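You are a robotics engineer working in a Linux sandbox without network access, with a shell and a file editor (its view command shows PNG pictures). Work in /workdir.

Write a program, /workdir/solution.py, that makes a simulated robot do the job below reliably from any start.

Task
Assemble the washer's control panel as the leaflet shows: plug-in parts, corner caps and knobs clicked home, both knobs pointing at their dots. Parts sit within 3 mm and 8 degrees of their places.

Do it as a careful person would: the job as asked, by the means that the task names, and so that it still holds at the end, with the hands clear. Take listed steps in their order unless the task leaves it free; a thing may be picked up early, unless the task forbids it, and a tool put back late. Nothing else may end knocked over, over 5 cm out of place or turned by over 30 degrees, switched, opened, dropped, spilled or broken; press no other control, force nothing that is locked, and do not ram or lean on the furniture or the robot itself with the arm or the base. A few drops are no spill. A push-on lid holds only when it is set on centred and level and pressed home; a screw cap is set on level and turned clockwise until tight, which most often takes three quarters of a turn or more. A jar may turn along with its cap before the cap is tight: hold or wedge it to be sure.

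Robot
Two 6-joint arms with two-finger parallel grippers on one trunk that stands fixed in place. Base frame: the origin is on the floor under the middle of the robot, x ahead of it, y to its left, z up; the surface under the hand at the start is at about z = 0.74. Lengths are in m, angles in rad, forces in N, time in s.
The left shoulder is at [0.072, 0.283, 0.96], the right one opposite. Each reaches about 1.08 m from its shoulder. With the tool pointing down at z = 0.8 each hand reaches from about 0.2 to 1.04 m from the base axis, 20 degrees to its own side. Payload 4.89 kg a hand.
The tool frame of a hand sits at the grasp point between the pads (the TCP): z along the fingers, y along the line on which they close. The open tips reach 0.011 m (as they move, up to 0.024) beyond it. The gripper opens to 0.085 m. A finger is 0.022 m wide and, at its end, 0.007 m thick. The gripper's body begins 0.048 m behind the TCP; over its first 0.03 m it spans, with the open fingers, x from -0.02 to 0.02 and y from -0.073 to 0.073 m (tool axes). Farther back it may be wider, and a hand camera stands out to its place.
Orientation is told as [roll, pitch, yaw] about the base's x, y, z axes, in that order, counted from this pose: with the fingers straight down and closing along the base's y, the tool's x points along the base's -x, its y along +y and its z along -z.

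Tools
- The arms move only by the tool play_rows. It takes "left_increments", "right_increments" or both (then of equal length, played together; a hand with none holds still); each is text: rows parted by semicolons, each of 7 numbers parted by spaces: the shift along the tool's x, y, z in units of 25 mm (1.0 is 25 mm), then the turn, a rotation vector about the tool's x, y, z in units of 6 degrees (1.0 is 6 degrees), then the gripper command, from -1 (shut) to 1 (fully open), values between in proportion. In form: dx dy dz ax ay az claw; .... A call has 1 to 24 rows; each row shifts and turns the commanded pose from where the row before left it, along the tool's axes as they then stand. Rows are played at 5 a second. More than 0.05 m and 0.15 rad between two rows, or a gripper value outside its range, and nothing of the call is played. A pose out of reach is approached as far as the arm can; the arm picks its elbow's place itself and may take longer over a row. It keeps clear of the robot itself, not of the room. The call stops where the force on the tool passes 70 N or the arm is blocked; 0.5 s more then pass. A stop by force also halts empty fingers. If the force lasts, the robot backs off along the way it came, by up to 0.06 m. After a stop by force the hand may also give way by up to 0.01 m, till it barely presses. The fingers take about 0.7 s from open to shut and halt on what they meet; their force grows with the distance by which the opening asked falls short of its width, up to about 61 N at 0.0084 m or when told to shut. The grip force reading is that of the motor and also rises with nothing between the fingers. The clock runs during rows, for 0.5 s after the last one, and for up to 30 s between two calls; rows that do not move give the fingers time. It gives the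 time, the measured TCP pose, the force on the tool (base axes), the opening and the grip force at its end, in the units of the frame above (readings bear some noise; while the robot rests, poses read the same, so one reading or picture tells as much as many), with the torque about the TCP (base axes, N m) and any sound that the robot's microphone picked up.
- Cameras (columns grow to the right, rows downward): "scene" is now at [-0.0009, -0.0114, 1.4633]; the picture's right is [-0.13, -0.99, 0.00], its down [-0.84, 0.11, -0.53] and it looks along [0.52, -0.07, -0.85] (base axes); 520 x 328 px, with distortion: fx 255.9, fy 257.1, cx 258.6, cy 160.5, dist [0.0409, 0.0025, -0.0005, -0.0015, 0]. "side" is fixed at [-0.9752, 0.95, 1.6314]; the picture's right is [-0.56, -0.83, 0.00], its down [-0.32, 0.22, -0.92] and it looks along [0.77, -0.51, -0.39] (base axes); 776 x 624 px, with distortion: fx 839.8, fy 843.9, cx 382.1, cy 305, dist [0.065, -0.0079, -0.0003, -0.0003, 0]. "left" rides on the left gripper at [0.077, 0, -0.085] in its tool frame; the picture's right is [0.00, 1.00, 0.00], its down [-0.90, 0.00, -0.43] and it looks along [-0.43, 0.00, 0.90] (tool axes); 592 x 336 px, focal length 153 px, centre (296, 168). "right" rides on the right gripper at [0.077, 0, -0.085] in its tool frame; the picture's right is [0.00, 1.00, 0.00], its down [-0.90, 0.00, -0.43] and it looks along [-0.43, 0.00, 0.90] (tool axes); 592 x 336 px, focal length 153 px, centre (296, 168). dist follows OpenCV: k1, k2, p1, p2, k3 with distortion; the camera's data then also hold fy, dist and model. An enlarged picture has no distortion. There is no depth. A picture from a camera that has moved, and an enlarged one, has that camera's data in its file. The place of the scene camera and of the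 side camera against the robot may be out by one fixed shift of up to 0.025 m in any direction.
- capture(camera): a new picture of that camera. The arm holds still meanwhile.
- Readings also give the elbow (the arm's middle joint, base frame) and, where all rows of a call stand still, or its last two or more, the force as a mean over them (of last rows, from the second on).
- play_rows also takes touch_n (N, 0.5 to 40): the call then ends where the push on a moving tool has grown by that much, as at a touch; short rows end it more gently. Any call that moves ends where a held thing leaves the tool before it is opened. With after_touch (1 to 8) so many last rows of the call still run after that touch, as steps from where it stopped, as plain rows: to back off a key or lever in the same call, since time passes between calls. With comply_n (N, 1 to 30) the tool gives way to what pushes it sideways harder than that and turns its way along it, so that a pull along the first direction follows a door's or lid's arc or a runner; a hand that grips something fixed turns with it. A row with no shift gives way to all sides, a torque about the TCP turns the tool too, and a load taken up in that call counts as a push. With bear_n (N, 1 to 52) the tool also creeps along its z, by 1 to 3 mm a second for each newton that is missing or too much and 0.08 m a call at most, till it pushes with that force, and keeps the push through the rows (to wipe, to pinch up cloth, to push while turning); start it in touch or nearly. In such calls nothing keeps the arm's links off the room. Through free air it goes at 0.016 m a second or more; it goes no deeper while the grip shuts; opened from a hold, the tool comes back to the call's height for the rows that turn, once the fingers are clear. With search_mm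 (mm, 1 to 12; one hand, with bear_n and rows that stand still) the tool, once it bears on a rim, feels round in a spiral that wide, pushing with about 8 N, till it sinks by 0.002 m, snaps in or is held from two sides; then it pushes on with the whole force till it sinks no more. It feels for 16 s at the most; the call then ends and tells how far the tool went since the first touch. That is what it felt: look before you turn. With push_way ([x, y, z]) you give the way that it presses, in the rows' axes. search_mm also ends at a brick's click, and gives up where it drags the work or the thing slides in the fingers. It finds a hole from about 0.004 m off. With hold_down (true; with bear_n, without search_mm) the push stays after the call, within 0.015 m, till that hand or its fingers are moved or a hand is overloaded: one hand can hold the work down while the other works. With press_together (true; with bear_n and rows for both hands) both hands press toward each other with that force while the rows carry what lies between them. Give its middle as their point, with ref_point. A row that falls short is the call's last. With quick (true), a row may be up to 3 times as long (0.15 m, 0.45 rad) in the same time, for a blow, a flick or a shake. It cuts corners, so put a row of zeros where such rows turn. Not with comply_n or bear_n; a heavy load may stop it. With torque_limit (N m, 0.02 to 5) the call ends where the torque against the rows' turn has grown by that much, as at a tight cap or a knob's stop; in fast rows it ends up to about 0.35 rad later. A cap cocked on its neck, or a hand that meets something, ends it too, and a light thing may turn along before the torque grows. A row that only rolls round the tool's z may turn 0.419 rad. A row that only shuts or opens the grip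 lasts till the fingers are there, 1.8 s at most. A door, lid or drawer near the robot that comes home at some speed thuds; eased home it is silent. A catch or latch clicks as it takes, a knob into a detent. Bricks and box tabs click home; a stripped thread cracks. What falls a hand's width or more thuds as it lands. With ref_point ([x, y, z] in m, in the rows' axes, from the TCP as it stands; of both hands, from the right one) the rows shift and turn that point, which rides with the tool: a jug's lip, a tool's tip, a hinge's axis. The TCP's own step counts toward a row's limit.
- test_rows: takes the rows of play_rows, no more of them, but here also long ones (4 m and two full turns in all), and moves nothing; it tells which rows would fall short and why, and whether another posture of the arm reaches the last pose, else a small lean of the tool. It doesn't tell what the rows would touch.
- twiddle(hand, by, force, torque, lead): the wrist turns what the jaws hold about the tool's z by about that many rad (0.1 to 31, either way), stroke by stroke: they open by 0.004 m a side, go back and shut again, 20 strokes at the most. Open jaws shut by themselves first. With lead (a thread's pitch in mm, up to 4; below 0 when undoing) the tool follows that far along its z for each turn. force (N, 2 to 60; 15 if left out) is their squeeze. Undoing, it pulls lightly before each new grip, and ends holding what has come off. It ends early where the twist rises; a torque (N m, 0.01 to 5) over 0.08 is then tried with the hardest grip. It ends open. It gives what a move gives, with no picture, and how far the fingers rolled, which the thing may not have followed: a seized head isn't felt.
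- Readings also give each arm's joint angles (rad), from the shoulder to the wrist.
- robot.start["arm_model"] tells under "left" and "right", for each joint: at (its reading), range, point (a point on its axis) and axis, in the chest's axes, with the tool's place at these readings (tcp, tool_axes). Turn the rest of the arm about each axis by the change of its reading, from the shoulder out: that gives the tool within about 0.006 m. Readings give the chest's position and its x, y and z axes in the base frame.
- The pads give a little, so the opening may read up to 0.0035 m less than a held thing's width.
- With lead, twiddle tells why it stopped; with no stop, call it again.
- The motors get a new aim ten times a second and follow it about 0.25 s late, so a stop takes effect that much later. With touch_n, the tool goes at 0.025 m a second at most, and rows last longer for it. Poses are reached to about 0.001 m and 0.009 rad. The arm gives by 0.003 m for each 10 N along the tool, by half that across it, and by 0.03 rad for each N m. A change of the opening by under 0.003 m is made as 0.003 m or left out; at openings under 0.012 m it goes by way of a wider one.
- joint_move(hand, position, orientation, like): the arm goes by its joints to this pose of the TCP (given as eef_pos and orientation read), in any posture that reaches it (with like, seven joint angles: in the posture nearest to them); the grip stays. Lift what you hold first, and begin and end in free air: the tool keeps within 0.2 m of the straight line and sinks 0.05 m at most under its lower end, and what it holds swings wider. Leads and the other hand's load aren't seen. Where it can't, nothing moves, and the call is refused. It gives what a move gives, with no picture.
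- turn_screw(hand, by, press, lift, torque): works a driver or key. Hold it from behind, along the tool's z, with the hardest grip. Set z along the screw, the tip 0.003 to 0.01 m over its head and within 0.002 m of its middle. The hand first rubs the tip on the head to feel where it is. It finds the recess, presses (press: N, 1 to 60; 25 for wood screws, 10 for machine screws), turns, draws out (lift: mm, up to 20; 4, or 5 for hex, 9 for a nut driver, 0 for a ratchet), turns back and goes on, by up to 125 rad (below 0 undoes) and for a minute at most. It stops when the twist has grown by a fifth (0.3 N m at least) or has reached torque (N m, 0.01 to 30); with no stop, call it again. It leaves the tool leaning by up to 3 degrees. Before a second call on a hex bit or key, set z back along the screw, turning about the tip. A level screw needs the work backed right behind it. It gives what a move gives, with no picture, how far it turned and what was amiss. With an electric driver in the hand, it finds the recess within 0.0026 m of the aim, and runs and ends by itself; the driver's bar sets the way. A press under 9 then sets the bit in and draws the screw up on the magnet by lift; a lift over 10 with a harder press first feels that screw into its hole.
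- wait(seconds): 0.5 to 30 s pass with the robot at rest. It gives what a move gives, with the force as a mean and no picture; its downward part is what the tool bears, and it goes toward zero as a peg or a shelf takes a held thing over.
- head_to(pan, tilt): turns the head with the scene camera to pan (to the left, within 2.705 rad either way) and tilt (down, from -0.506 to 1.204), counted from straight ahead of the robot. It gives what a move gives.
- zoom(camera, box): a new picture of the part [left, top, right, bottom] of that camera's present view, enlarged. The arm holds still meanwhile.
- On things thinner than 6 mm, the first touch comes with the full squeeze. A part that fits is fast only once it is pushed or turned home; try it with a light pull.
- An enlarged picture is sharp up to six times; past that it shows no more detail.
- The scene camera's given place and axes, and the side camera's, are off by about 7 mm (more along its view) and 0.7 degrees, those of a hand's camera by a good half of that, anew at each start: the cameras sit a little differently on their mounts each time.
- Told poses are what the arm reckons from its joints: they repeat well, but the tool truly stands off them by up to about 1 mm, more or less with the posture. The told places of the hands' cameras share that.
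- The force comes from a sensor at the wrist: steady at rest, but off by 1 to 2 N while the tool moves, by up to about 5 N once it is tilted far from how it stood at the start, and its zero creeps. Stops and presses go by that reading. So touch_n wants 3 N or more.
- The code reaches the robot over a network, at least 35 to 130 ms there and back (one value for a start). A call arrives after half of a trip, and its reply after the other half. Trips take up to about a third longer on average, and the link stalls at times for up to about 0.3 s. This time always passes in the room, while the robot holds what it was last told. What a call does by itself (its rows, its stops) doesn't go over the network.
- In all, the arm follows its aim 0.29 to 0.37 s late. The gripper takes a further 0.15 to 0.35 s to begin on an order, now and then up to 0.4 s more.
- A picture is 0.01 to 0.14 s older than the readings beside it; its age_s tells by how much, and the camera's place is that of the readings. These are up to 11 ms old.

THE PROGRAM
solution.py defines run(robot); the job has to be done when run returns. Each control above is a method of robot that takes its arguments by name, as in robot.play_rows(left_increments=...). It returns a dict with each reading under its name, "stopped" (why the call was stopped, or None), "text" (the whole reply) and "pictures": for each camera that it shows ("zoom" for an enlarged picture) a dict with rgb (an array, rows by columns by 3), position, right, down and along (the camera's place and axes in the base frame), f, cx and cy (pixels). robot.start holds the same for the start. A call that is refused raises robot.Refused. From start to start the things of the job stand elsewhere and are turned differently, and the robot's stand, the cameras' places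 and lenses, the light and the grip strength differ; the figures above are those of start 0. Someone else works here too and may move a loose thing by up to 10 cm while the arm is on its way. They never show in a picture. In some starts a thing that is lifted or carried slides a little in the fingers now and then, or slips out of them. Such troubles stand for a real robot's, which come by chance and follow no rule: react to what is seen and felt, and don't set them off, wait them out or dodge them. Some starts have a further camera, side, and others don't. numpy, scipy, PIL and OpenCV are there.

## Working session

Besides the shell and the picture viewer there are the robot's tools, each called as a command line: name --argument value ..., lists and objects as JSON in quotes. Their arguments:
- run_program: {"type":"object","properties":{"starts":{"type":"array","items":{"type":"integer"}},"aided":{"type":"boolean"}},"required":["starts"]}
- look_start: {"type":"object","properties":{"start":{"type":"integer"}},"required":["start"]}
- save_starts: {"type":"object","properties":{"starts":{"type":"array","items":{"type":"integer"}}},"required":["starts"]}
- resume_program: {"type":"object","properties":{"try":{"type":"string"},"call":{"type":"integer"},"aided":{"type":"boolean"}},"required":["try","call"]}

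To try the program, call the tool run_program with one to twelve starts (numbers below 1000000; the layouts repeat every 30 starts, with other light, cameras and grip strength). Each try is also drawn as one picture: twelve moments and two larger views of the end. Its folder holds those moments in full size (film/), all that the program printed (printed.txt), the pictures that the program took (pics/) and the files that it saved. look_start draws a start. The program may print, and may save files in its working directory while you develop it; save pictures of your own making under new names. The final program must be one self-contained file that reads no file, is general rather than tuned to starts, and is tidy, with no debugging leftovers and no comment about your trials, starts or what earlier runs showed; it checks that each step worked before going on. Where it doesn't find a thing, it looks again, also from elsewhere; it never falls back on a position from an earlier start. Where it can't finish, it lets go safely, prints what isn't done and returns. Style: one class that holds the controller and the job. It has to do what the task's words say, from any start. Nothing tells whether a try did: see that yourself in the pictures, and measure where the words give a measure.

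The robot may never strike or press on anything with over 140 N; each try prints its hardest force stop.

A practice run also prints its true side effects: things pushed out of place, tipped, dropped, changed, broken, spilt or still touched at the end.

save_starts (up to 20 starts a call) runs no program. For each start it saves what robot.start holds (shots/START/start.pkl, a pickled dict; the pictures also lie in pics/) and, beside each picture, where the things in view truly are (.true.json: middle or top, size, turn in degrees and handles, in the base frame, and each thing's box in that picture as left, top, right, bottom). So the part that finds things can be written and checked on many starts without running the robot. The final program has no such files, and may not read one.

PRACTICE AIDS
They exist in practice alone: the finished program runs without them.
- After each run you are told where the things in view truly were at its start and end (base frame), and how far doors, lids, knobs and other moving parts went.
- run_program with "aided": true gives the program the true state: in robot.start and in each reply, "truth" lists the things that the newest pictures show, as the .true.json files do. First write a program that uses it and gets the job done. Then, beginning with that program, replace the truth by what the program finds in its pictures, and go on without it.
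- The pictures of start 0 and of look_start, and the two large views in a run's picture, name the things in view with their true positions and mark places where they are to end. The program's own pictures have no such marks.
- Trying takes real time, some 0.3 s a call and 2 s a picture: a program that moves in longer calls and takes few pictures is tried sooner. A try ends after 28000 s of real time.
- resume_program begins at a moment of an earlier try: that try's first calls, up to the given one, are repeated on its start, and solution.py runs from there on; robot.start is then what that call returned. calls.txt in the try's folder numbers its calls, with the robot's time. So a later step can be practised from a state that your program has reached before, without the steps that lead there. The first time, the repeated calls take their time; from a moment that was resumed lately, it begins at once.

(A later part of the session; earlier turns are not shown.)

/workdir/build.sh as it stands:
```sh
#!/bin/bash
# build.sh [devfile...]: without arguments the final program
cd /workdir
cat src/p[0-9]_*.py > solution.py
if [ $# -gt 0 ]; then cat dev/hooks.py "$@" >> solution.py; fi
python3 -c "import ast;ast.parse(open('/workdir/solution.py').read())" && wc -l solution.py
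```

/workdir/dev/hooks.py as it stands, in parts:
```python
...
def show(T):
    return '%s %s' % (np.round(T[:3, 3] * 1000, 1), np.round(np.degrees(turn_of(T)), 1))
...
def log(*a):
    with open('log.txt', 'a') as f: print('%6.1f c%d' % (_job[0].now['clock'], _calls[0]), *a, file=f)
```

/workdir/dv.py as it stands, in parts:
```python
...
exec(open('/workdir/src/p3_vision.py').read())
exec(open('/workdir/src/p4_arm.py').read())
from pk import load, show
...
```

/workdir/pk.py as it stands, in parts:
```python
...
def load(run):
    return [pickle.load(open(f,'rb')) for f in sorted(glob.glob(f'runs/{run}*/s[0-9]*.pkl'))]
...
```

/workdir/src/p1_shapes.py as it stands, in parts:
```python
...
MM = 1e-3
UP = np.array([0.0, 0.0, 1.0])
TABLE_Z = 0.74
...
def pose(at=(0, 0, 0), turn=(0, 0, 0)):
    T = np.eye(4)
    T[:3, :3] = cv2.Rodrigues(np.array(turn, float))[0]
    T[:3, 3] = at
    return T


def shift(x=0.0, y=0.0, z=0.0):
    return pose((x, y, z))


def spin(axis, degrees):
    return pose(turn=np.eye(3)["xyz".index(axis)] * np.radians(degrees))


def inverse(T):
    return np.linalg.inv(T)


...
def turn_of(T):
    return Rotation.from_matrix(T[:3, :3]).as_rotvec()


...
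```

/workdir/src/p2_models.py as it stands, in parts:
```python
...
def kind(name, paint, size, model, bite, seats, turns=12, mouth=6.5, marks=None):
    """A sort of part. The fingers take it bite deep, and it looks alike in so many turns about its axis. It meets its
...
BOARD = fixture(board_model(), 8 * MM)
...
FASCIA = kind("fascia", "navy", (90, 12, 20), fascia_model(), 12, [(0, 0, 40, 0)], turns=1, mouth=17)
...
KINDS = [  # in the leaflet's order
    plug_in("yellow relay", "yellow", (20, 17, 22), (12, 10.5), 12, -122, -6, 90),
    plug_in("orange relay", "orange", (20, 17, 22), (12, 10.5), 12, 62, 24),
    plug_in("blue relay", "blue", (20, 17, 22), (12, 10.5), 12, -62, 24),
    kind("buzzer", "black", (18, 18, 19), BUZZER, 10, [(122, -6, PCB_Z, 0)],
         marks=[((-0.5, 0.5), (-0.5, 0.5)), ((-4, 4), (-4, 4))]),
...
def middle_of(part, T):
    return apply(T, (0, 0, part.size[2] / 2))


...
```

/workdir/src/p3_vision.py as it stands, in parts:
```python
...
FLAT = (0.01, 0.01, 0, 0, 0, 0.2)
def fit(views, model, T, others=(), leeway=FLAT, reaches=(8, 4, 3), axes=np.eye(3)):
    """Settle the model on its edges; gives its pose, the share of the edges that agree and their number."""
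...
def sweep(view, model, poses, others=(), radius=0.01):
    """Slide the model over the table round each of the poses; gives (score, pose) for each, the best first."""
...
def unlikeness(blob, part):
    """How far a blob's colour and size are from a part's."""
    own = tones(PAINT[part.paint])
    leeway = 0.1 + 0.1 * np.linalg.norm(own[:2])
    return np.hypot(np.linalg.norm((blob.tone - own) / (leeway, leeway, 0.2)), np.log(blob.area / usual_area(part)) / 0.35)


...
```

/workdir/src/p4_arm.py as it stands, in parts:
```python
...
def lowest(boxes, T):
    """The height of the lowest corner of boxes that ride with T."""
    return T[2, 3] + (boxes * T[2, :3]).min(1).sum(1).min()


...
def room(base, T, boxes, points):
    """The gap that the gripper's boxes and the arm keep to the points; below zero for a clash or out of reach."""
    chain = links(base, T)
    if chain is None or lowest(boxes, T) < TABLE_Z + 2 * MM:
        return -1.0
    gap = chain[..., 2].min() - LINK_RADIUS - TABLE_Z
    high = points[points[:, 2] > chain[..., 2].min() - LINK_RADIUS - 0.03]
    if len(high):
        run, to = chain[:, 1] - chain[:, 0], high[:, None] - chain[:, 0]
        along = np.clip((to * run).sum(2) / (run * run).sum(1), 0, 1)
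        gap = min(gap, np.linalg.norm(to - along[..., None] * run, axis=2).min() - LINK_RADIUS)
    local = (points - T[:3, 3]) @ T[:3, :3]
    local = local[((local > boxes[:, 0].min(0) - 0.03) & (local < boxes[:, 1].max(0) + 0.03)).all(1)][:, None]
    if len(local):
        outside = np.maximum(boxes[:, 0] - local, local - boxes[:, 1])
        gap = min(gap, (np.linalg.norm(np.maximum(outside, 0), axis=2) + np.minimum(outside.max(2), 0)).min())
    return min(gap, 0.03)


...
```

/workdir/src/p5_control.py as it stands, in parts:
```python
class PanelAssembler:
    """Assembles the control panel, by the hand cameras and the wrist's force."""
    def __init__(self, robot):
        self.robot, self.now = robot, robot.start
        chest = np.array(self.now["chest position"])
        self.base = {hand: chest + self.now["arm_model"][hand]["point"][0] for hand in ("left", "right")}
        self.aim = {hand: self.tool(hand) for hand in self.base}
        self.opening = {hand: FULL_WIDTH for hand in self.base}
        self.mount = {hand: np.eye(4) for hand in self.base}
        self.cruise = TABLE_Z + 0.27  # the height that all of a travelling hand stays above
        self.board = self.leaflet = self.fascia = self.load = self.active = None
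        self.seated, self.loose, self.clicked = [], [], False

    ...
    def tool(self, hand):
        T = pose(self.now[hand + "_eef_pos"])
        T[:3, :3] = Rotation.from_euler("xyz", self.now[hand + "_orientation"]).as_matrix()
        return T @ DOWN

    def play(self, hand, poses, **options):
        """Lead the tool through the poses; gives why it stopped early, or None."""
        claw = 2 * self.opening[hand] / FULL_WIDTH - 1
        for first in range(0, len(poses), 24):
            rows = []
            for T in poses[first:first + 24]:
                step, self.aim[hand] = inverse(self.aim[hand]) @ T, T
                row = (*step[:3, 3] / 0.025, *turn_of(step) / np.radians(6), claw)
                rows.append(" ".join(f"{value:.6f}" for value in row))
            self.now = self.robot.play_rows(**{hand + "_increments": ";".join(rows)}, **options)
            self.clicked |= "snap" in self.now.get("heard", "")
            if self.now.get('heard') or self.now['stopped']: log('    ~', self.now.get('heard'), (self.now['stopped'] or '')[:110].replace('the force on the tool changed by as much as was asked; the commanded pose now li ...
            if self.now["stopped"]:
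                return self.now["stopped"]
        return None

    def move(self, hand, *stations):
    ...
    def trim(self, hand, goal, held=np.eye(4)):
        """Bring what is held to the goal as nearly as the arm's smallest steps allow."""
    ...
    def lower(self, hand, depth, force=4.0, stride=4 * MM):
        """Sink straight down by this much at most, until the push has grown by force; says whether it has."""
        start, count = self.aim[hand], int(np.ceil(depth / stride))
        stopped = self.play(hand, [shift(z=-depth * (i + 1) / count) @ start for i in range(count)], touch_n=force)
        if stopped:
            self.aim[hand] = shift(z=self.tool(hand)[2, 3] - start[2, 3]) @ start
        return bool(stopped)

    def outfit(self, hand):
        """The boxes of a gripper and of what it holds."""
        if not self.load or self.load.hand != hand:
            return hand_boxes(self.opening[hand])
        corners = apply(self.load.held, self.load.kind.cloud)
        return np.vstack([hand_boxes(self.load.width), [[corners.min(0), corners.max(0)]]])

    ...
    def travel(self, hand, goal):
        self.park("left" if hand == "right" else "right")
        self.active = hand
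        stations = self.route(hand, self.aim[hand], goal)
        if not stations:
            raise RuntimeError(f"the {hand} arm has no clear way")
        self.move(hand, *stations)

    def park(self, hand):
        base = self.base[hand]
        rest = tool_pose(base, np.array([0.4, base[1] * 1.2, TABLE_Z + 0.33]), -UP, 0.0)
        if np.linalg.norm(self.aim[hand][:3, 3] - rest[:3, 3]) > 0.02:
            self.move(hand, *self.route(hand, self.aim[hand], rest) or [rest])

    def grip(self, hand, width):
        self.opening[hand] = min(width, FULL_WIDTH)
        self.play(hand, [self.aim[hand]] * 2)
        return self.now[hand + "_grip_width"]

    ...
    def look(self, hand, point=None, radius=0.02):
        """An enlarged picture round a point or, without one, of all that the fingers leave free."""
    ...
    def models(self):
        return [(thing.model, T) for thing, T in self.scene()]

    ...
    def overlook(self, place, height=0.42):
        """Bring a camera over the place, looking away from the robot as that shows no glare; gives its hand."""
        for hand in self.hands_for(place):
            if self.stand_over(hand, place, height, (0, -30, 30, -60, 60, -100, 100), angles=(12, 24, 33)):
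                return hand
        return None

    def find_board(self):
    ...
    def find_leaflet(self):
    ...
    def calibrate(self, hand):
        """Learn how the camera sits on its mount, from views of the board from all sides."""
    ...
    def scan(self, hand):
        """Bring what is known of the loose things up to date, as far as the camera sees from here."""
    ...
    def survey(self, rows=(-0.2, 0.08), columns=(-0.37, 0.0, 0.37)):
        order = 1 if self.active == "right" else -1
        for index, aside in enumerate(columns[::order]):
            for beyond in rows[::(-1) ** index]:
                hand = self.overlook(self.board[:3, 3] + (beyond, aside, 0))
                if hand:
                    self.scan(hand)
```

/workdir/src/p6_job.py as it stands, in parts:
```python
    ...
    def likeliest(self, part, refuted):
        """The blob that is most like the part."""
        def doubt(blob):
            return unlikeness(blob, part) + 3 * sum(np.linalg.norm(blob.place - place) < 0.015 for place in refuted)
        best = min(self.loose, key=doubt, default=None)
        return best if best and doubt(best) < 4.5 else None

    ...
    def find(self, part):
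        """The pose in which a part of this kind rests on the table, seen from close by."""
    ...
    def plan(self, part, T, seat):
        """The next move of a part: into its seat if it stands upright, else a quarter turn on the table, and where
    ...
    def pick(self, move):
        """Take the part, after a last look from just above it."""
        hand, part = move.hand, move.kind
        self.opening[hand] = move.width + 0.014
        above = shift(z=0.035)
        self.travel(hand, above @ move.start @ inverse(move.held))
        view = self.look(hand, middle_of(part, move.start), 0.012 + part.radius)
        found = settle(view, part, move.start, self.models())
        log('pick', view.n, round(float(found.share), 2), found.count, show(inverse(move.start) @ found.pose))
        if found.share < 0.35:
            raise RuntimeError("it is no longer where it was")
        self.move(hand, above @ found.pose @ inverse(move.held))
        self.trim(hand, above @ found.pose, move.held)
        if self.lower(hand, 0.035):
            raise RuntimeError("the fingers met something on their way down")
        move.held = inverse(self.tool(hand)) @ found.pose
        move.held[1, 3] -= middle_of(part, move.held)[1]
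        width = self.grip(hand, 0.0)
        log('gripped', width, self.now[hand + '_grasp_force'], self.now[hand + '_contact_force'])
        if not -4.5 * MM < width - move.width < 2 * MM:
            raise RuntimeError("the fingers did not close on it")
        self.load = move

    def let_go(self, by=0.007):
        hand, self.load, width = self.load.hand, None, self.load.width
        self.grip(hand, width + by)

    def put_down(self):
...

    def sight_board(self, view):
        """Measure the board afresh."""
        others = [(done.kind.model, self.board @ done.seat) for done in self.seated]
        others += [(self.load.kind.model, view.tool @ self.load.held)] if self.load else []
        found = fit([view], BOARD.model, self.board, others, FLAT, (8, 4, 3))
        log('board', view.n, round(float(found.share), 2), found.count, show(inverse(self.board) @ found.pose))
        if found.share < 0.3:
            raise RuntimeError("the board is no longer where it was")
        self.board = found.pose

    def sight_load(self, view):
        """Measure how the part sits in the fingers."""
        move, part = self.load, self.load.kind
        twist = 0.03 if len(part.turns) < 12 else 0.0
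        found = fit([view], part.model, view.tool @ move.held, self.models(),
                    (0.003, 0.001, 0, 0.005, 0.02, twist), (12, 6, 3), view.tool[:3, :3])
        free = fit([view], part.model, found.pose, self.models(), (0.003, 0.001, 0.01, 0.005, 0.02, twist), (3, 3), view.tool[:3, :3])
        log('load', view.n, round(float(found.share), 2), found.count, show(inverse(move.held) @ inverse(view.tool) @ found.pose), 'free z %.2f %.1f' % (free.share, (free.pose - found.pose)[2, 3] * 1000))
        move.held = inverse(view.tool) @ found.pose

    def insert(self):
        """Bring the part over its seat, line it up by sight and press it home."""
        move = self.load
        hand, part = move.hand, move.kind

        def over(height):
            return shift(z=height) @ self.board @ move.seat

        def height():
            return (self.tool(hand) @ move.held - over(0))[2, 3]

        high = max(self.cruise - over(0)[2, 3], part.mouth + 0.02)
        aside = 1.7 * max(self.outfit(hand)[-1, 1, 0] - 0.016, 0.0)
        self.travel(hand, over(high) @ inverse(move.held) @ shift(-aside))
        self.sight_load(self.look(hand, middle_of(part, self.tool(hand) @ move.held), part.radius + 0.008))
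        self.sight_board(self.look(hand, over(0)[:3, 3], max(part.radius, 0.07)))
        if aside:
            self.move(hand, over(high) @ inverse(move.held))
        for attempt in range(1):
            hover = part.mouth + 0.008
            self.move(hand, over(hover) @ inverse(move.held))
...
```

View /workdir/v/a.png

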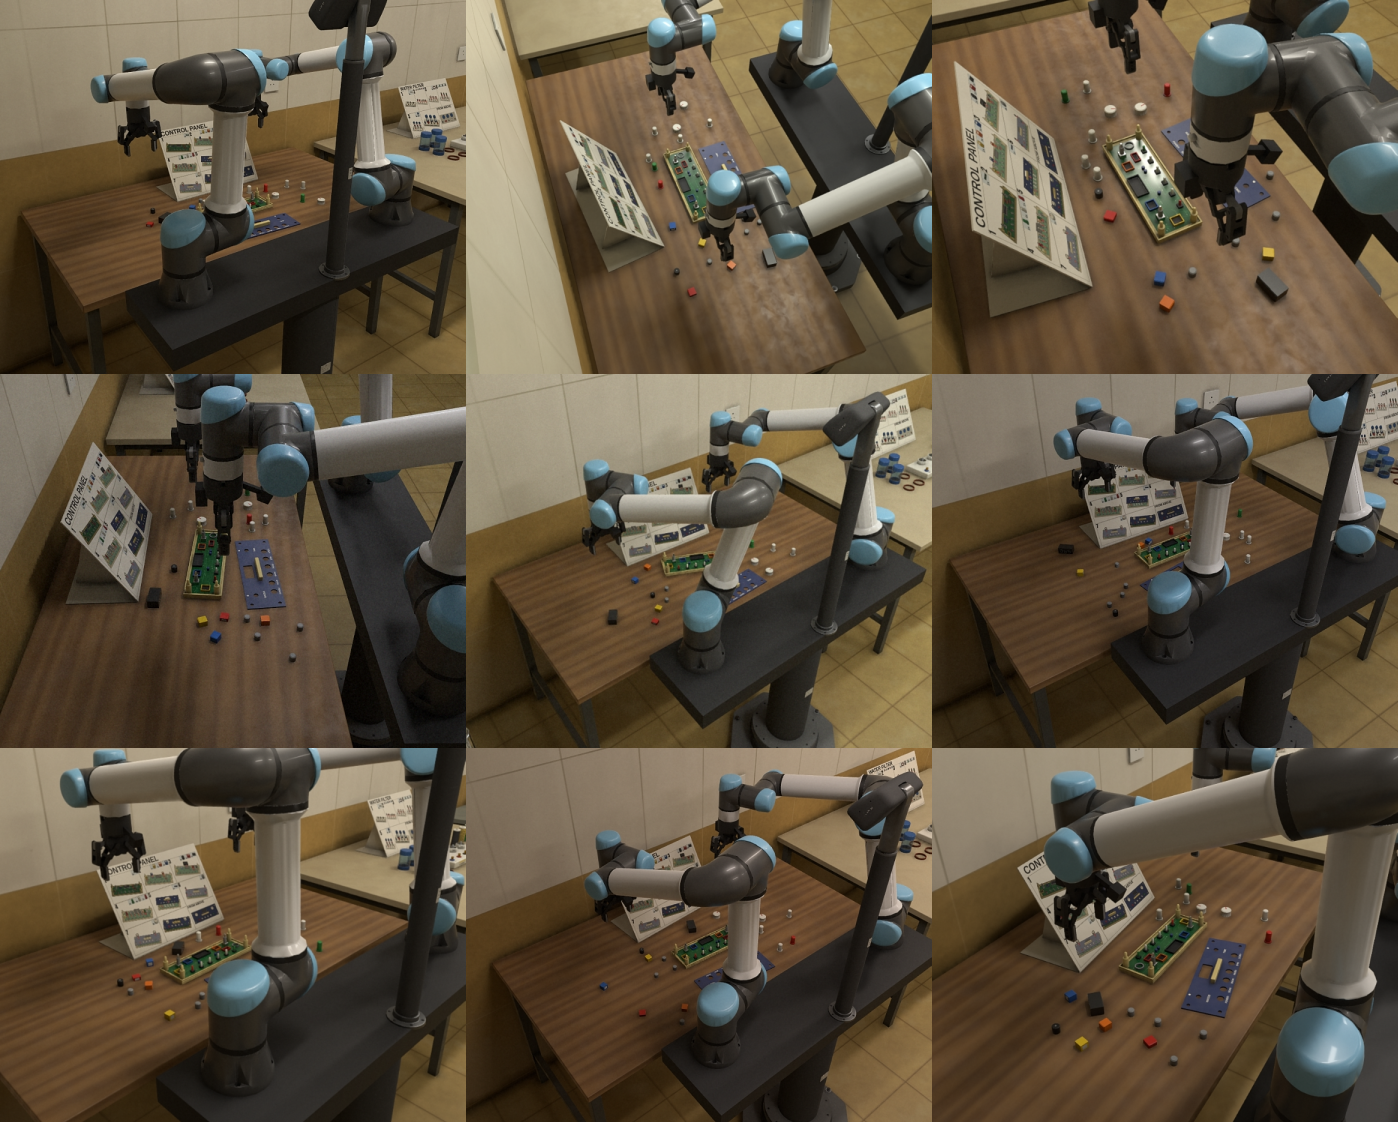

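```bash
cd /workdir && python3 - <<'E'
def sub(path, old, new, count=1):
    s=open(path).read()
    assert old in s, (path, old)
    open(path,'w').write(s.replace(old,new,count))
sub('src/p4_arm.py','''    if chain is None or lowest(boxes, T) < TABLE_Z + 2 * MM:
        return -1.0
''','''    if chain is None or lowest(boxes, T) < TABLE_Z + 2 * MM:
        return -1.0
    x, y, _ = np.vstack([chain[:, 1], T[:3, 3]]).T
    if (x < 0.12).any() or (y * np.sign(base[1]) < -0.8 * x).any():  # the trunk's and the other arm's ground
        return -1.0
''')
sub('src/p5_control.py','''            if self.now.get('heard') or self.now['stopped']: log(''','''            if self.now.get('heard') or self.now['stopped']: log(''')
sub('src/p5_control.py','''            if self.now["stopped"]:
                return self.now["stopped"]
''','''            if self.now["stopped"]:
                self.aim[hand] = self.tool(hand)
                return self.now["stopped"]
''')
sub('src/p5_control.py','''[:110].replace('the force on the tool changed by as much as was asked; the commanded pose now li', 'TOUCH'))''',
 '''.replace('the force on the tool changed by as much as was asked; the commanded pose now lies on the row\\'s line, as far along as the tool got', 'TOUCH'))  #dev''')
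sub('src/p5_control.py','np.array([0.4, base[1] * 1.2, TABLE_Z + 0.33])','np.array([0.36, base[1] * 1.55, TABLE_Z + 0.33])')
sub('src/p5_control.py','''        self.seated, self.loose, self.clicked = [], [], False''','''        self.seated, self.loose, self.shunned, self.clicked = [], [], [], False''')

s=open('src/p6_job.py').read()
a=s.index('    def sight_board(self, view):')
s=s[:a]+'''    def sight_board(self, view):
        """Measure the board afresh."""
        others = [(done.kind.model, self.board @ done.seat) for done in self.seated]
        others += [(self.load.kind.model, view.tool @ self.load.held)] if self.load else []
        found = fit([view], BOARD.model, self.board, others, FLAT, (8, 4, 3))
        if found.share < 0.45:
            guess = sweep(view, BOARD.model, [self.board @ spin("z", a) for a in range(-4, 5)], others, 0.012)[0][1]
            found = max(found, fit([view], BOARD.model, guess, others, FLAT, (8, 4, 3)), key=lambda found: found.share)
        log('board', view.n, round(float(found.share), 2), found.count, show(inverse(self.board) @ found.pose))
        if found.share < 0.3:
            raise RuntimeError("the board is no longer where it was")
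        self.board = found.pose

    def sight_load(self, view, touching=False):
        """Measure how the part sits in the fingers. Its distance from the camera is taken from the picture only where
        that has changed since it was gripped, since a picture tells it less well than a touch."""
        move, part, axes = self.load, self.load.kind, view.tool[:3, :3]
        turns = (0.005, 0.02, 0.03 if len(part.turns) < 12 else 0.0)
        loose = fit([view], part.model, view.tool @ move.held, self.models(), (0.004, 0.001, 0.004, *turns), (14, 8, 4, 3), axes)
        slide = (inverse(view.tool) @ loose.pose - move.held)[2, 3]
        if touching:
            move.bias = slide
        slide -= move.bias
        guess = view.tool @ shift(z=slide * (abs(slide) > 0.9 * MM)) @ move.held
        found = fit([view], part.model, guess, self.models(), (0.003, 0.001, 0, *turns), (12, 6, 3), axes)
        log('load', view.n, round(float(found.share), 2), found.count, show(inverse(view.tool) @ found.pose @ inverse(shift(*move.held[:3, 3]) @ inverse(shift(*move.held[:3, 3])) @ move.held) @ shift(*move.held[:3, 3]) - shift(*move.held[:3, 3]) + np.eye(4) * 1 - np.diag([1, 1, 1, 1]) * 0 if False else pose((inverse(view.tool) @ found.pose - move.held)[:3, 3], turn_of(inverse(view.tool) @ found.pose @ inverse(move.held)))), 'free %.2f slide %.1f bias %.1f' % (loose.share, slide * 1000, move.bias * 1000))
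        move.held = inverse(view.tool) @ found.pose

    def insert(self):
        """Bring the part over its seat, line it up by sight and press it home."""
        move = self.load
        hand, part = move.hand, move.kind

        def over(height):
            return shift(z=height) @ self.board @ move.seat

        def height():
            return (self.tool(hand) @ move.held - over(0))[2, 3]

        def push(force, stride=2 * MM):
            self.lower(hand, max(height(), 0.0) + 0.005 + force * 0.6 * MM, force, stride)
            log('  push', force, show(inverse(over(0)) @ self.tool(hand) @ move.held), self.now[hand + '_contact_force'], self.now[hand + '_grip_width'])
            return self.clicked or (part is FASCIA and height() < 1.5 * MM)

        high = max(self.cruise - over(0)[2, 3], part.mouth + 0.02)
        aside = 1.7 * max(self.outfit(hand)[-1, 1, 0] - 0.016, 0.0)
        self.travel(hand, over(high) @ inverse(move.held) @ shift(-aside))
        self.sight_load(self.look(hand, middle_of(part, self.tool(hand) @ move.held), part.radius + 0.008))
        self.sight_board(self.look(hand, over(0)[:3, 3], max(part.radius, 0.07)))
        if aside:
            self.move(hand, over(high) @ inverse(move.held))
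        for attempt in range(2):
            hover = part.mouth + 0.005
            self.move(hand, over(hover) @ inverse(move.held))
            view = self.look(hand, over(hover / 2)[:3, 3], part.radius + 0.02)
            self.sight_load(view)
            if part is not FASCIA:
                self.sight_board(view)
            self.trim(hand, over(hover), move.held)
            log('hover', show(inverse(over(0)) @ self.tool(hand) @ move.held))
            self.clicked = False
            home, first = push(4), height()
            home = home or push(12) or push(20)
            if not home and height() > max(first - 0.5 * MM, part.mouth - 2.5 * MM):
                self.look(hand, over(hover / 2)[:3, 3], part.radius + 0.02)  #dev
                self.play(hand, [self.aim[hand]] * 2, bear_n=12, search_mm=3)
                log('  search', [l for l in self.now['text'].split('\\n') if l.startswith('the ')], self.now[hand + '_contact_force'], show(inverse(over(0)) @ self.tool(hand) @ move.held))
                home = self.clicked
            if home or push(30) or push(40, 4 * MM):
                self.let_go()
                self.move(hand, shift(z=0.04) @ self.aim[hand])
                self.seated.append(Bag(kind=part, seat=move.seat))
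                view = self.look(hand, over(0)[:3, 3], part.radius + 0.025)
                self.sight_board(view)
                found = fit([view], part.model, over(0), self.models()[:-1], (0.001, 0.001, 0.005, 0.02, 0.02, 0.05))
                log('seen', view.n, found.share, show(inverse(over(0)) @ found.pose))
                return
        raise RuntimeError("it would not go home")
'''
import re
s=re.sub(r"        log\('load', view.n.*\n", "        log('load', view.n, round(float(found.share), 2), found.count, show(pose((inverse(view.tool) @ found.pose - move.held)[:3, 3], turn_of(inverse(view.tool) @ found.pose @ inverse(move.held)))), 'free %.2f slide %.1f bias %.1f' % (loose.share, slide * 1000, move.bias * 1000))\n", s)
open('src/p6_job.py','w').write(s)
sub('src/p6_job.py','''        if not -4.5 * MM < width - move.width < 2 * MM:
            raise RuntimeError("the fingers did not close on it")
        self.load = move
''','''        if not -2 * MM < width - move.width < 1.5 * MM:
            raise RuntimeError("the fingers did not close on it")
        self.load = move
        if move.seat is not None:
            self.sight_load(self.look(hand, middle_of(part, found.pose), part.radius + 0.008), touching=True)
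''')
sub('src/p6_job.py','''        best = min(self.loose, key=doubt, default=None)
''','''        twins = [other for other in KINDS if (other.size == part.size).all()]
        best = min((blob for blob in self.loose if min(twins, key=lambda twin: unlikeness(blob, twin)) is part),
                   key=doubt, default=None)
''')
E
cat > dev/r3.py <<'E'
ONLY = None
def run(robot):
    job = PanelAssembler(robot)
    job.find_board(); job.find_leaflet()
    for hand in ('right', 'left'):
        job.calibrate(hand); log(hand, 'board', show(job.board), 'mount', show(job.mount[hand]))
    job.survey()
    log('fascia', show(job.fascia), 'leaflet', show(job.leaflet))
    work(job)
def work(job):
    for part in KINDS:
        for seat in part.seats:
            if any(np.abs(d.seat - seat)[:3, 3].max() < 1e-4 for d in job.seated): continue
            for attempt in range(5):
                move = None
                try:
                    T = job.find(part)
                    t = time.time(); move = job.plan(part, T, seat)
                    log('PLAN', part.name, move.hand, show(T), '->', show(move.goal), 'score %.1f' % (move.score * 1000), 'w', move.width, 'cpu %.1f' % (time.time() - t))
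                    job.pick(move)
                    if move.seat is None: job.put_down()
                    else: job.insert(); break
                except RuntimeError as e:
                    log('TROUBLE', e); print(part.name, e)
                    hand = job.active
                    if job.load and job.now[hand + '_grip_width'] > 0.005: return
                    job.load = None
                    if job.opening[hand] == 0: job.grip(hand, move.width + 0.01)
                    place = job.tool(hand)[:3, 3] * (1, 1, 0) + TABLE_Z * UP
                    job.move(hand, shift(z=0.05) @ job.aim[hand])
                    job.scan(job.overlook(place))
    job.park(job.active)
E
./build.sh dev/r3.py
```

```text
1261 solution.py
```

run_program --starts '[11,16]'

```text
start 11: the program crashed; ended at 322 s after 186 calls; force stops 0; side effects: cp buzzer is still touched; picture: runs/014_start11/film.png
truly, at the start (base frame, m): control board middle [0.67, -0.1, 0.768], turned -90.0 degrees; power button middle [0.79, -0.149, 0.756], turned -24.0 degrees; programme button middle [0.625, -0.421, 0.756], turned -168.0 degrees; programme button middle [0.681, -0.293, 0.756], turned -4.0 degrees; programme button middle [0.721, -0.399, 0.756], turned 109.0 degrees; programme button middle [0.735, -0.45, 0.756], turned -53.0 degrees; start button middle [0.581, -0.36, 0.756], turned 153.0 degrees; panel fascia middle [0.505, -0.076, 0.75], turned -97.0 degrees; motor relay middle [0.718, 0.208, 0.748], turned -39.0 degrees; pump relay middle [0.786, 0.236, 0.748], turned 114.0 degrees; valve relay middle [0.574, 0.324, 0.748], turned 30.0 degrees; fuse carrier middle [0.669, 0.291, 0.745], turned -74.0 degrees; display module middle [0.653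, 0.372, 0.752], turned -55.0 degrees; corner cap middle [0.724, 0.121, 0.748], turned -75.0 degrees; corner cap middle [0.631, 0.118, 0.748], turned 117.0 degrees; corner cap middle [0.442, 0.135, 0.748], turned 160.0 degrees
truly, at the end (base frame, m): control board middle [0.671, -0.099, 0.768], turned -91.0 degrees; power button middle [0.79, -0.149, 0.756], turned -24.0 degrees; programme button middle [0.625, -0.421, 0.756], turned -168.0 degrees; programme button middle [0.681, -0.293, 0.756], turned -4.0 degrees; programme button middle [0.721, -0.399, 0.756], turned 109.0 degrees; programme button middle [0.735, -0.45, 0.756], turned -53.0 degrees; start button middle [0.581, -0.36, 0.756], turned 153.0 degrees; panel fascia middle [0.505, -0.076, 0.75], turned -97.0 degrees; motor relay middle [0.695, -0.037, 0.763], turned -91.0 degrees; pump relay middle [0.694, -0.161, 0.763], turned -91.0 degrees; valve relay middle [0.666, 0.023, 0.763], turned 90.0 degrees; fuse carrier middle [0.669, 0.291, 0.745], turned -74.0 degrees; display module middle [0.653, 0.372, 0.752], turned -55.0 degrees; round buzzer middle [0.662, -0.219, 0.779], turned 147.0 degrees; corner cap middle [0.631, 0.118, 0.748], turned 117.0 degrees; corner cap middle [0.442, 0.135, 0.748], turned 160.0 degrees
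Traceback (most recent call last):
  File "solution.py", line 1238, in run
    work(job)
    ~~~~^^^^^
  File "solution.py", line 1251, in work
    else: job.insert(); break
          ~~~~~~~~~~^^
  File "solution.py", line 1148, in insert
    self.trim(hand, over(hover), move.held)
    ~~~~~~~~~^^^^^^^^^^^^^^^^^^^^^^^^^^^^^^
  File "solution.py", line 730, in trim
    if self.play(hand, [nudged(self.aim[hand], error.round() * steps)] * 2):
       ~~~~~~~~~^^^^^^^^^^^^^^^^^^^^^^^^^^^^^^^^^^^^^^^^^^^^^^^^^^^^^^^^^^^
  File "solution.py", line 698, in play
    self.now = self.robot.play_rows(**{hand + "_increments": ";".join(rows)}, **options)
               ~~~~~~~~~~~~~~~~~~~~^^^^^^^^^^^^^^^^^^^^^^^^^^^^^^^^^^^^^^^^^^^^^^^^^^^^^
  File "solution.py", line 1183, in call
    r = f(*a, **k)
Refused: row 1 steps farther than a row can; nothing moved

start 16: the program crashed; ended at 442 s after 262 calls; force stops 0; side effects: none; picture: runs/014_start16/film.png
truly, at the start (base frame, m): control board middle [0.505, 0.07, 0.768], turned -91.0 degrees; power button middle [0.604, 0.011, 0.756], turned -97.0 degrees; programme button middle [0.417, -0.205, 0.756], turned 102.0 degrees; programme button middle [0.283, -0.111, 0.756], turned 51.0 degrees; programme button middle [0.604, -0.07, 0.756], turned 41.0 degrees; programme button middle [0.375, -0.204, 0.756], turned -102.0 degrees; start button middle [0.547, -0.312, 0.756], turned -55.0 degrees; panel fascia middle [0.362, 0.144, 0.75], turned -83.0 degrees; motor relay middle [0.6, 0.125, 0.748], turned -74.0 degrees; pump relay middle [0.591, 0.167, 0.748], turned 16.0 degrees; valve relay middle [0.572, 0.442, 0.748], turned 58.0 degrees; fuse carrier middle [0.247, 0.264, 0.745], turned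 103.0 degrees; display module middle [0.731, 0.418, 0.752], turned -130.0 degrees; round buzzer middle [0.314, 0.449, 0.749], turned -73.0 degrees; corner cap middle [0.538, 0.308, 0.748], turned 116.0 degrees; corner cap middle [0.415, 0.346, 0.748], turned -149.0 degrees
truly, at the end (base frame, m): control board middle [0.505, 0.063, 0.768], turned -91.0 degrees; power button middle [0.604, 0.011, 0.756], turned -97.0 degrees; programme button middle [0.417, -0.205, 0.756], turned 102.0 degrees; programme button middle [0.283, -0.111, 0.756], turned 51.0 degrees; programme button middle [0.604, -0.07, 0.756], turned 41.0 degrees; programme button middle [0.375, -0.204, 0.756], turned -102.0 degrees; start button middle [0.547, -0.312, 0.756], turned -55.0 degrees; panel fascia middle [0.362, 0.144, 0.75], turned -83.0 degrees; motor relay middle [0.53, 0.125, 0.763], turned -90.0 degrees; pump relay middle [0.528, 0.001, 0.763], turned -91.0 degrees; valve relay middle [0.501, 0.185, 0.763], turned 89.0 degrees; fuse carrier middle [0.249, 0.263, 0.751], turned 162.0 degrees; display module middle [0.731, 0.418, 0.752], turned -130.0 degrees; round buzzer middle [0.314, 0.449, 0.749], turned -73.0 degrees; corner cap middle [0.538, 0.308, 0.748], turned 116.0 degrees; corner cap middle [0.415, 0.346, 0.748], turned -149.0 degrees
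orange relay no arm can take it from where it is
buzzer no arm can take it from where it is
buzzer no arm can take it from where it is
buzzer no arm can take it from where it is
buzzer no arm can take it from where it is
buzzer no arm can take it from where it is
fuse no arm can take it from where it is
Traceback (most recent call last):
  File "solution.py", line 1247, in work
    t = time.time(); move = job.plan(part, T, seat)
                            ~~~~~~~~^^^^^^^^^^^^^^^
  File "solution.py", line 1042, in plan
    raise RuntimeError("no arm can take it from where it is")
RuntimeError: no arm can take it from where it is

During handling of the above exception, another exception occurred:

Traceback (most recent call last):
  File "solution.py", line 1238, in run
    work(job)
    ~~~~^^^^^
  File "solution.py", line 1260, in work
    job.scan(job.overlook(place))
             ~~~~~~~~~~~~^^^^^^^
  File "solution.py", line 835, in overlook
    if self.stand_over(hand, place, height, (0, -30, 30, -60, 60, -100, 100), angles=(12, 24, 33)):
       ~~~~~~~~~~~~~~~^^^^^^^^^^^^^^^^^^^^^^^^^^^^^^^^^^^^^^^^^^^^^^^^^^^^^^^^^^^^^^^^^^^^^^^^^^^^
  File "solution.py", line 806, in stand_over
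    self.travel(hand, T)
    ~~~~~~~~~~~^^^^^^^^^
  File "solution.py", line 767, in travel
    self.move(hand, *stations)
    ~~~~~~~~~^^^^^^^^^^^^^^^^^
  File "solution.py", line 720, in move
    raise RuntimeError(f"the {hand} arm did not get there ({stopped or 'it fell short'})")
RuntimeError: the right arm did not get there (it fell short)
```

```bash
cd /workdir && cut -c1-260 runs/014_start11/log.txt | grep -v -e examine -e TOUCH -e ' mark ' -e ' put ' -e gripped| tail -62; echo; cut -c1-260 runs/014_start16/log.txt | grep -v -e TOUCH -e ' mark ' -e ' put ' -e gripped -e ' load ' -e ' board '
```

```text
 139.9 c66 pick 24 0.81 241 [0.6 0.2 0. ] [ 0.   0.  -0.3]
 146.8 c71 load 25 0.66 253 [1.4 0.  0. ] [-0.1  0.9 -0.3] free 0.84 slide 0.0 bias -1.8
 150.1 c73 load 26 0.67 257 [0. 0. 0.] [-0.1  0.3 -0.2] free 0.84 slide 0.2 bias -1.8
 150.1 c74 board 27 0.78 1392 [-0.1  0.5  0. ] [ 0.  0. -0.]
 151.8 c76 load 28 0.67 215 [ 0.1 -0.1  0. ] [0.2 0.  0.1] free 0.83 slide -0.1 bias -1.8
 151.8 c76 board 28 0.59 597 [0.1 0.3 0. ] [0. 0. 0.]
 151.8 c76 hover [ 0.   0.4 11.3] [-0.  -0.1  0.1]
 153.4 c77   push 4 [0.  0.  6.8] [-0.1 -0.1  0.1] [0.1, -0.1, -0.5] 0.0168
 155.3 c78   push 12 [0.5 0.  5.1] [-0.1 -0.1  0.1] [0.0, -0.7, -0.1] 0.0168
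 157.5 c79   push 20 [ 0.2 -0.1  4.3] [-0.1  0.   0.1] [0.2, -0.4, -0.7] 0.0168
 160.1 c80   push 30 [ 0.3 -0.1  2.7] [-0.1  0.1  0.1] [0.0, -0.1, 0.2] 0.0168
 162.1 c81   push 40 [ 0.4  0.1 -0.7] [-0.2  0.   0.1] [-1.6, 0.5, 3.5] 0.0168
 164.9 c84 board 29 0.6 794 [-1.2  0.   0. ] [ 0.   0.  -0.3]
 164.9 c84 seen 29 0.94942075 [-0.3 -0.3  0.9] [-0.9 -0.8  0.3]
 174.5 c89 PLAN orange relay left [775.7 232.6 748.5] [55.9 86.9 86.9] -> [785.7 237.2 740. ] [ -0.   -0.  -35.5] score 13.9 w 0.02 cpu 0.0
 177.0 c91 pick 33 0.83 270 [-0.1  0.   1.2] [-0.   0.2  0. ]
 200.0 c103 PLAN orange relay left [785.2 237.9 740. ] [  0.    0.  144.7] -> [ 694.3 -159.6  752.3] [ 0.   0.  89.9] score 9.7 w 0.017 cpu 0.0
 203.8 c105 pick 36 0.93 242 [-0.1 -0.1  0. ] [ 0.   0.  -0.1]
 209.2 c109 load 37 0.66 242 [ 0. -0. -0.] [ 0.3  0.9 -0.2] free 0.82 slide 0.0 bias -1.3
 212.9 c111 load 38 0.62 243 [ 0.1 -0.   0. ] [0.1 0.3 0.1] free 0.80 slide 0.1 bias -1.3
 212.9 c112 board 39 0.7 1425 [ 0.6 -0.5  0. ] [0.  0.  0.1]
 214.6 c114 load 40 0.63 207 [ 0. -0. -0.] [ 0.1 -0.  -0.1] free 0.83 slide -0.4 bias -1.3
 214.6 c114 board 40 0.69 528 [-0.2  0.3  0. ] [0.  0.  0.1]
 216.0 c115 hover [ 0.2 -0.3 11.4] [ 0.2  0.  -0. ]
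 217.6 c116   push 4 [-0.3 -0.1  6.3] [ 0.2  0.  -0. ] [0.8, -0.2, 0.1] 0.0168
 219.5 c117   push 12 [-0.4 -0.3  4.7] [ 0.2  0.  -0. ] [0.7, 0.2, 0.6] 0.0168
 221.8 c118   push 20 [-0.5 -0.2  2.9] [ 0.1  0.1 -0.2] [0.3, 0.3, 0.6] 0.0168
 224.8 c119   push 30 [-0.5 -0.1 -0.4] [ 0.2 -0.1 -0.1] [0.1, 0.1, 2.5] 0.0168
 227.6 c122 board 41 0.68 1093 [-0.4  0.5  0. ] [0.  0.  0.2]
 227.6 c122 seen 41 0.9455782 [-0.2  0.2  0.6] [ 0.8  2.1 -0.6]
 235.8 c127 PLAN blue relay left [724.5 218.6 748.5] [ 86.1 -30.8 -30.8] -> [717.6 210.1 740. ] [  0.    0.  -39.3] score 14.4 w 0.02 cpu 0.0
 238.3 c129 pick 45 1.0 277 [0. 0. 1.] [ 0.  -0.1 -0. ]
 258.2 c140 PLAN blue relay left [716.8 210.2 740. ] [  0.    0.  140.5] -> [694.5 -35.5 752.3] [ 0.   0.  90.2] score 9.8 w 0.017 cpu 0.1
 262.1 c142 pick 48 0.88 242 [-0.2 -0.2  0. ] [0. 0. 0.]
 268.8 c147 load 49 0.69 230 [-0.2  0.1  0. ] [-0.2  0.9 -0.1] free 0.86 slide 0.0 bias -1.4
 271.9 c149 load 50 0.68 230 [-0.1  0.   0. ] [-0.  -0.1 -0.1] free 0.80 slide -0.3 bias -1.4
 271.9 c150 board 51 0.75 870 [0.  0.3 0. ] [ 0.  0. -0.]
 273.6 c152 load 52 0.69 196 [-0.1  0.  -0. ] [-0.1 -0.   0.3] free 0.92 slide -0.1 bias -1.4
 273.6 c152 board 52 0.54 479 [0.3 0.2 0. ] [0. 0. 0.]
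 274.9 c153 hover [-0.4  0.1 11.4] [-0.1  0.  -0.1]
 276.4 c154   push 4 [-0.7  0.4  6.6] [-0.1  0.  -0.1] [0.1, -0.5, -0.1] 0.0168
 278.2 c155   push 12 [-0.8  0.4  5.5] [-0.1  0.  -0.1] [0.4, -0.3, 1.2] 0.0168
 280.3 c156   push 20 [-0.8  0.3  4.7] [-0.1  0.  -0.1] [0.3, -0.4, 1.2] 0.0168
 282.9 c157   push 30 [-0.8  0.5  2.8] [-0.1  0.  -0.2] [0.5, -0.2, 0.4] 0.0168
 284.9 c158   push 40 [-1.1 -0.  -1.1] [-0.1 -0.1 -0.3] [0.0, -0.5, -4.6] 0.0168
 289.0 c162 board 53 0.59 812 [-0.5  0.6  0. ] [ 0.   0.  -0.2]
 289.0 c162 seen 53 0.9673469 [-0.1  0.   0.5] [0.5 1.4 0.1]
 293.0 c165 PLAN buzzer left [793.8   6.3 740. ] [0. 0. 0.] -> [ 665.8 -219.4  752.3] [ 0.   0.  30.1] score 9.0 w 0.018000000000000002 cpu 0.6
 296.7 c167 pick 56 0.74 216 [ 0.1 -0.1  0. ] [0. 0. 0.]
 303.4 c172 load 57 0.59 203 [-0.2  0.2  0. ] [-0.4  0.4  0. ] free 0.58 slide 0.0 bias -0.9
 306.4 c174 load 58 0.7 205 [-1.9 -0.1  1.9] [ 0.3 -1.5 -0. ] free 0.70 slide 1.9 bias -0.9
 306.4 c175 board 59 0.77 1384 [-0.7 -0.1  0. ] [0. 0. 0.]
 308.0 c177 load 60 0.59 187 [ 0. -0. -0.] [0.1 0.1 0. ] free 0.59 slide -0.6 bias -0.9
 308.0 c177 board 60 0.73 768 [ 0.1 -0.   0. ] [0. 0. 0.]
 309.4 c178 hover [-0.1  0.4 11.6] [-0.  -0.1 -0.2]
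 311.4 c179   push 4 [0.  0.6 3.7] [-0.  -0.1 -0.2] [0.3, 0.1, 1.3] 0.0175
 313.1 c180   push 12 [-0.   0.6  3.7] [-0.  -0.1 -0.2] [0.0, 0.3, 1.8] 0.0175
 315.3 c181   push 20 [-0.1  0.5  3.6] [-0.  -0.1 -0.2] [0.3, 0.3, 1.4] 0.0175
 318.1 c182   push 30 [-0.1 -0.   3.2] [ 0.  -0.3 -0.1] [0.6, 0.2, 2.4] 0.0182
 320.6 c183   push 40 [ 2.1 -2.6 -6.9] [-0.4 -0.6 -0.1] [0.7, 2.8, 37.9] 0.0175
 321.8 c185 load 61 0.21 159 [ 4.8  0.1 -5.3] [-0.1 11.2  0. ] free 0.60 slide -5.3 bias -0.9
 321.8 c185 board 61 0.73 765 [-0. -1.  0.] [ 0.   0.  -0.5]

  94.1 c45 fascia [363.2 141.7 740. ] [  0.    0.  -83.4] leaflet [661.4  94.4 740. ] [ -0.   -0.  -92.2]
 103.0 c51 examine yellow relay 19 [(0.97, [-0.5, -0.9, 0.0]), (0.79, [0.5, 0.9, 0.0]), (0.73, [-0.5, -0.8, 0.0]), (0.46, [0.0, 0.0, -1.0])]
 107.3 c53 PLAN yellow relay left [578.2 450.1 748.5] [ 87.5 -24.8 -24.8] -> [572.4 440.7 740. ] [  0.    0.  -31.6] score 14.5 w 0.02 cpu 0.0
 109.8 c55 pick 21 0.99 259 [-0.1  0.  -0. ] [ 0.  -0.1 -0. ]
 127.9 c65 examine yellow relay 23 [(1.0, [0.0, 0.0, 1.0]), (0.74, [0.0, 0.0, -1.0]), (0.72, [0.9, -0.5, 0.0]), (0.67, [-0.9, 0.5, 0.0])]
 127.9 c65 PLAN yellow relay left [573.3 439.8 740. ] [  0.    0.  148.7] -> [501.8 189.7 752.3] [  0.    0.  179.1] score 10.1 w 0.017 cpu 0.0
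 131.6 c67 pick 24 1.0 233 [-0.   0.1  0. ] [ 0.  0. -0.]
 142.5 c77 hover [-0.  -0.5 11.6] [ 0.  -0.2  0.1]
 144.3 c78   push 4 [-0.1 -0.9  5.9] [-0.  -0.2  0.1] [0.7, -0.4, -1.7] 0.0168
 145.9 c79   push 12 [-0.  -0.8  5.1] [-0.  -0.2  0.1] [0.5, -0.7, -0.3] 0.0168
 147.8 c80   push 20 [-0.  -0.8  3.9] [-0.  -0.2  0.1] [0.0, -0.2, 0.1] 0.0168
 150.0 c81   push 30 [ 0.  -0.6  0.7] [-0.2 -0.3  0.1] [0.1, -1.6, -3.9] 0.0168
 153.6 c85 seen 29 0.93697864 [-0.6 -0.  -0.2] [0.2 1.6 0.3]
 155.7 c88 examine orange relay 31 [(0.99, [0.3, -1.0, 0.0]), (0.89, [-0.3, 1.0, 0.0]), (0.64, [-0.3, 1.0, 0.0]), (0.63, [0.3, -1.0, 0.0])]
 161.3 c90 TROUBLE no arm can take it from where it is
 169.9 c96 examine orange relay 35 [(1.0, [0.3, -1.0, 0.0]), (0.91, [-0.3, 1.0, 0.0]), (0.65, [-0.3, 1.0, 0.0]), (0.64, [0.3, -1.0, 0.0])]
 175.4 c98 PLAN orange relay left [588.7 175.9 748.5] [89.3 12.7 12.7] -> [614.4  76.  748.5] [ 89.5 -10.8 -10.8] score 5.8 w 0.02 cpu 0.5
 177.5 c100 pick 37 0.99 203 [-0.2  0.  -0. ] [-0.  -0.1 -0. ]
 194.9 c111 examine orange relay 39 [(0.93, [-0.2, -1.0, 0.0]), (0.83, [0.2, 1.0, 0.0]), (0.66, [-0.2, -1.0, 0.0]), (0.53, [0.2, 1.0, 0.0])]
 199.7 c113 PLAN orange relay left [615.2  76.2 748.5] [ 89.5 -11.  -11. ] -> [472.6 265.5 740. ] [-0.  0. 16.] score 13.1 w 0.02 cpu 0.1
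 202.2 c115 pick 41 0.88 258 [-0.4  0.   0.1] [-0.   0.1  0. ]
 221.5 c125 examine orange relay 43 [(0.89, [0.0, 0.0, 1.0]), (0.71, [0.0, -0.0, -1.0]), (0.61, [-1.0, -0.3, 0.0]), (0.58, [1.0, 0.3, 0.0])]
 221.5 c125 PLAN orange relay left [473.3 264.3 740. ] [ 0.   0.  15.9] -> [528.9   4.9 752.3] [ -0.  -0. -91.] score 8.7 w 0.017 cpu 0.1
 224.7 c127 pick 44 1.0 231 [-0.3  0.1  0. ] [0.  0.  0.2]
 237.4 c137 hover [-0.2  0.2 11.1] [-0.1 -0.1 -0. ]
 239.1 c138   push 4 [0.2 0.5 6.6] [-0.1 -0.1 -0. ] [0.5, -0.1, 0.6] 0.0168
 240.5 c139   push 12 [0.2 0.4 6.6] [-0.1 -0.1 -0. ] [0.4, -0.1, 1.2] 0.0168
 242.2 c140   push 20 [0.2 0.5 6.6] [-0.1 -0.1 -0. ] [0.1, -0.3, 0.6] 0.0168
 249.9 c142     ~ None stopped in row 2 (left hand): it sank and bears again, or is held from two sides; the commanded pose is now the measured one
 249.9 c142   search ['the left tool went since the first touch: [-0.0011, -0.001, -0.0013]'] [1.8, 1.2, 0.8] [ 0.7 -0.1  5.1] [ 0.6  0.4 -0.1]
 252.4 c143   push 30 [0.7 0.2 2.7] [ 0.5  0.4 -0.1] [1.4, 0.1, -1.2] 0.0168
 254.2 c144   push 40 [ 1.  -0.3  0. ] [ 0.4  0.4 -0.2] [0.7, -0.3, -4.8] 0.0168
 258.9 c148 seen 50 0.9591837 [ 0.3 -0.2  0.1] [-0.4 -1.3 -0.1]
 262.8 c151 examine blue relay 52 [(0.84, [-1.0, -0.3, 0.0]), (0.69, [1.0, 0.3, 0.0]), (0.62, [-1.0, -0.3, 0.0]), (0.58, [-0.3, 1.0, 0.0])]
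 265.8 c153 PLAN blue relay left [611.  126.1 748.5] [ 76.3 -57.1 -57.1] -> [608.4 115.4 748.5] [ 42.8 -99.9 -99.9] score 14.6 w 0.02 cpu 0.5
 267.9 c155 pick 54 1.0 204 [ 0.   0.  -0.1] [ 0.  -0.1 -0. ]
 283.9 c165 examine blue relay 56 [(0.91, [-0.7, 0.7, 0.0]), (0.68, [0.7, -0.7, 0.0]), (0.6, [0.7, 0.7, 0.0]), (0.5, [0.7, -0.7, 0.0])]
 288.0 c167 PLAN blue relay left [609.1 114.1 748.5] [  42.8 -100.  -100. ] -> [481.2 261.7 740. ] [ 0.   0.  16.3] score 13.8 w 0.02 cpu 0.1
 290.5 c169 pick 58 1.0 261 [-0.2  0.  -0.2] [0.  0.1 0. ]
 312.6 c180 examine blue relay 60 [(0.96, [0.0, 0.0, 1.0]), (0.63, [0.0, -0.0, -1.0]), (0.62, [-0.3, 1.0, 0.0]), (0.56, [-1.0, -0.3, 0.0])]
 312.6 c180 PLAN blue relay left [481.4 259.8 740. ] [ 0.  0. 16.] -> [531.1 125.6 752.3] [ -0.   -0.  -90.9] score 8.9 w 0.017 cpu 0.1
 315.8 c182 pick 61 0.99 233 [-0.2  0.1  0. ] [0.  0.  0.2]
 328.2 c192 hover [ 0.4  0.1 11.7] [ 0.2 -0.1 -0.1]
 329.9 c193   push 4 [0.4 0.2 6.2] [ 0.2 -0.1 -0.1] [0.6, -0.1, 0.4] 0.0168
 331.3 c194   push 12 [0.3 0.3 6.2] [ 0.2 -0.1 -0.1] [0.3, -0.3, 1.0] 0.0168
 333.0 c195   push 20 [0.3 0.3 6.2] [ 0.2 -0.1 -0.1] [0.0, -0.2, 1.6] 0.0168
 342.5 c197     ~ None stopped in row 2 (left hand): it sank and bears again, or is held from two sides; the commanded pose is now the measured one
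 342.5 c197   search ['the left tool went since the first touch: [-0.0011, -0.0014, -0.0026]'] [0.5, 0.7, 0.7] [ 1.  -0.8  4. ] [0.2 0.9 0.4]
 345.1 c198   push 30 [ 1.1 -0.5 -0.7] [0.1 0.7 0.4] [0.5, -0.2, 1.2] 0.0168
 347.8 c201 seen 67 0.9648104 [ 0.3  0.1 -0.1] [ 0.2 -1.   0.7]
 352.5 c204 examine buzzer 69 [(0.6, [0.0, 0.0, 1.0]), (0.4, [0.0, -0.0, -1.0]), (0.27, [-0.0, -1.0, 0.0]), (0.27, [0.0, 1.0, 0.0])]
 352.5 c204 TROUBLE no arm can take it from where it is
 358.9 c210 examine buzzer 72 [(0.61, [0.0, 0.0, 1.0]), (0.4, [0.0, -0.0, -1.0]), (0.26, [0.1, 1.0, 0.0]), (0.25, [-0.5, 0.9, 0.0])]
 358.9 c210 TROUBLE no arm can take it from where it is
 365.4 c216 examine buzzer 75 [(0.61, [0.0, 0.0, 1.0]), (0.39, [0.0, -0.0, -1.0]), (0.24, [-0.1, -1.0, 0.0]), (0.24, [-0.4, 0.9, 0.0])]
 365.4 c216 TROUBLE no arm can take it from where it is
 371.8 c222 examine buzzer 78 [(0.6, [0.0, 0.0, 1.0]), (0.38, [0.0, -0.0, -1.0]), (0.27, [-0.1, -1.0, 0.0]), (0.23, [-0.2, 1.0, 0.0])]
 371.8 c222 TROUBLE no arm can take it from where it is
 378.3 c228 examine buzzer 81 [(0.61, [0.0, 0.0, 1.0]), (0.42, [0.0, -0.0, -1.0]), (0.25, [0.1, 1.0, 0.0]), (0.23, [0.1, -1.0, 0.0])]
 378.3 c228 TROUBLE no arm can take it from where it is
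 386.0 c235 examine fuse 84 [(1.0, [1.0, 0.2, 0.0]), (0.89, [-0.2, 1.0, 0.0]), (0.88, [0.2, -1.0, 0.0]), (0.5, [-1.0, -0.2, 0.0])]
 392.9 c237 PLAN fuse left [237.3 259.7 745.5] [62.8 78.5 78.5] -> [248.1 262.1 740. ] [ -0.    0.  162.7] score 12.1 w 0.022 cpu 0.1
 400.1 c240 pick 86 0.61 168 [0.1 0.  0.4] [0. 0. 0.]
 422.5 c253 examine fuse 89 [(0.22, [-0.7, -0.7, 0.0]), (0.2, [-0.4, 0.9, 0.0]), (0.19, [-0.2, 1.0, 0.0]), (0.17, [-0.5, -0.9, 0.0])]
 427.1 c256 examine fuse 91 [(0.9, [0.0, 0.0, 1.0]), (0.63, [1.0, -0.3, 0.0]), (0.55, [0.0, 0.0, -1.0]), (0.54, [-1.0, 0.3, 0.0])]
 427.1 c256 TROUBLE no arm can take it from where it is
```

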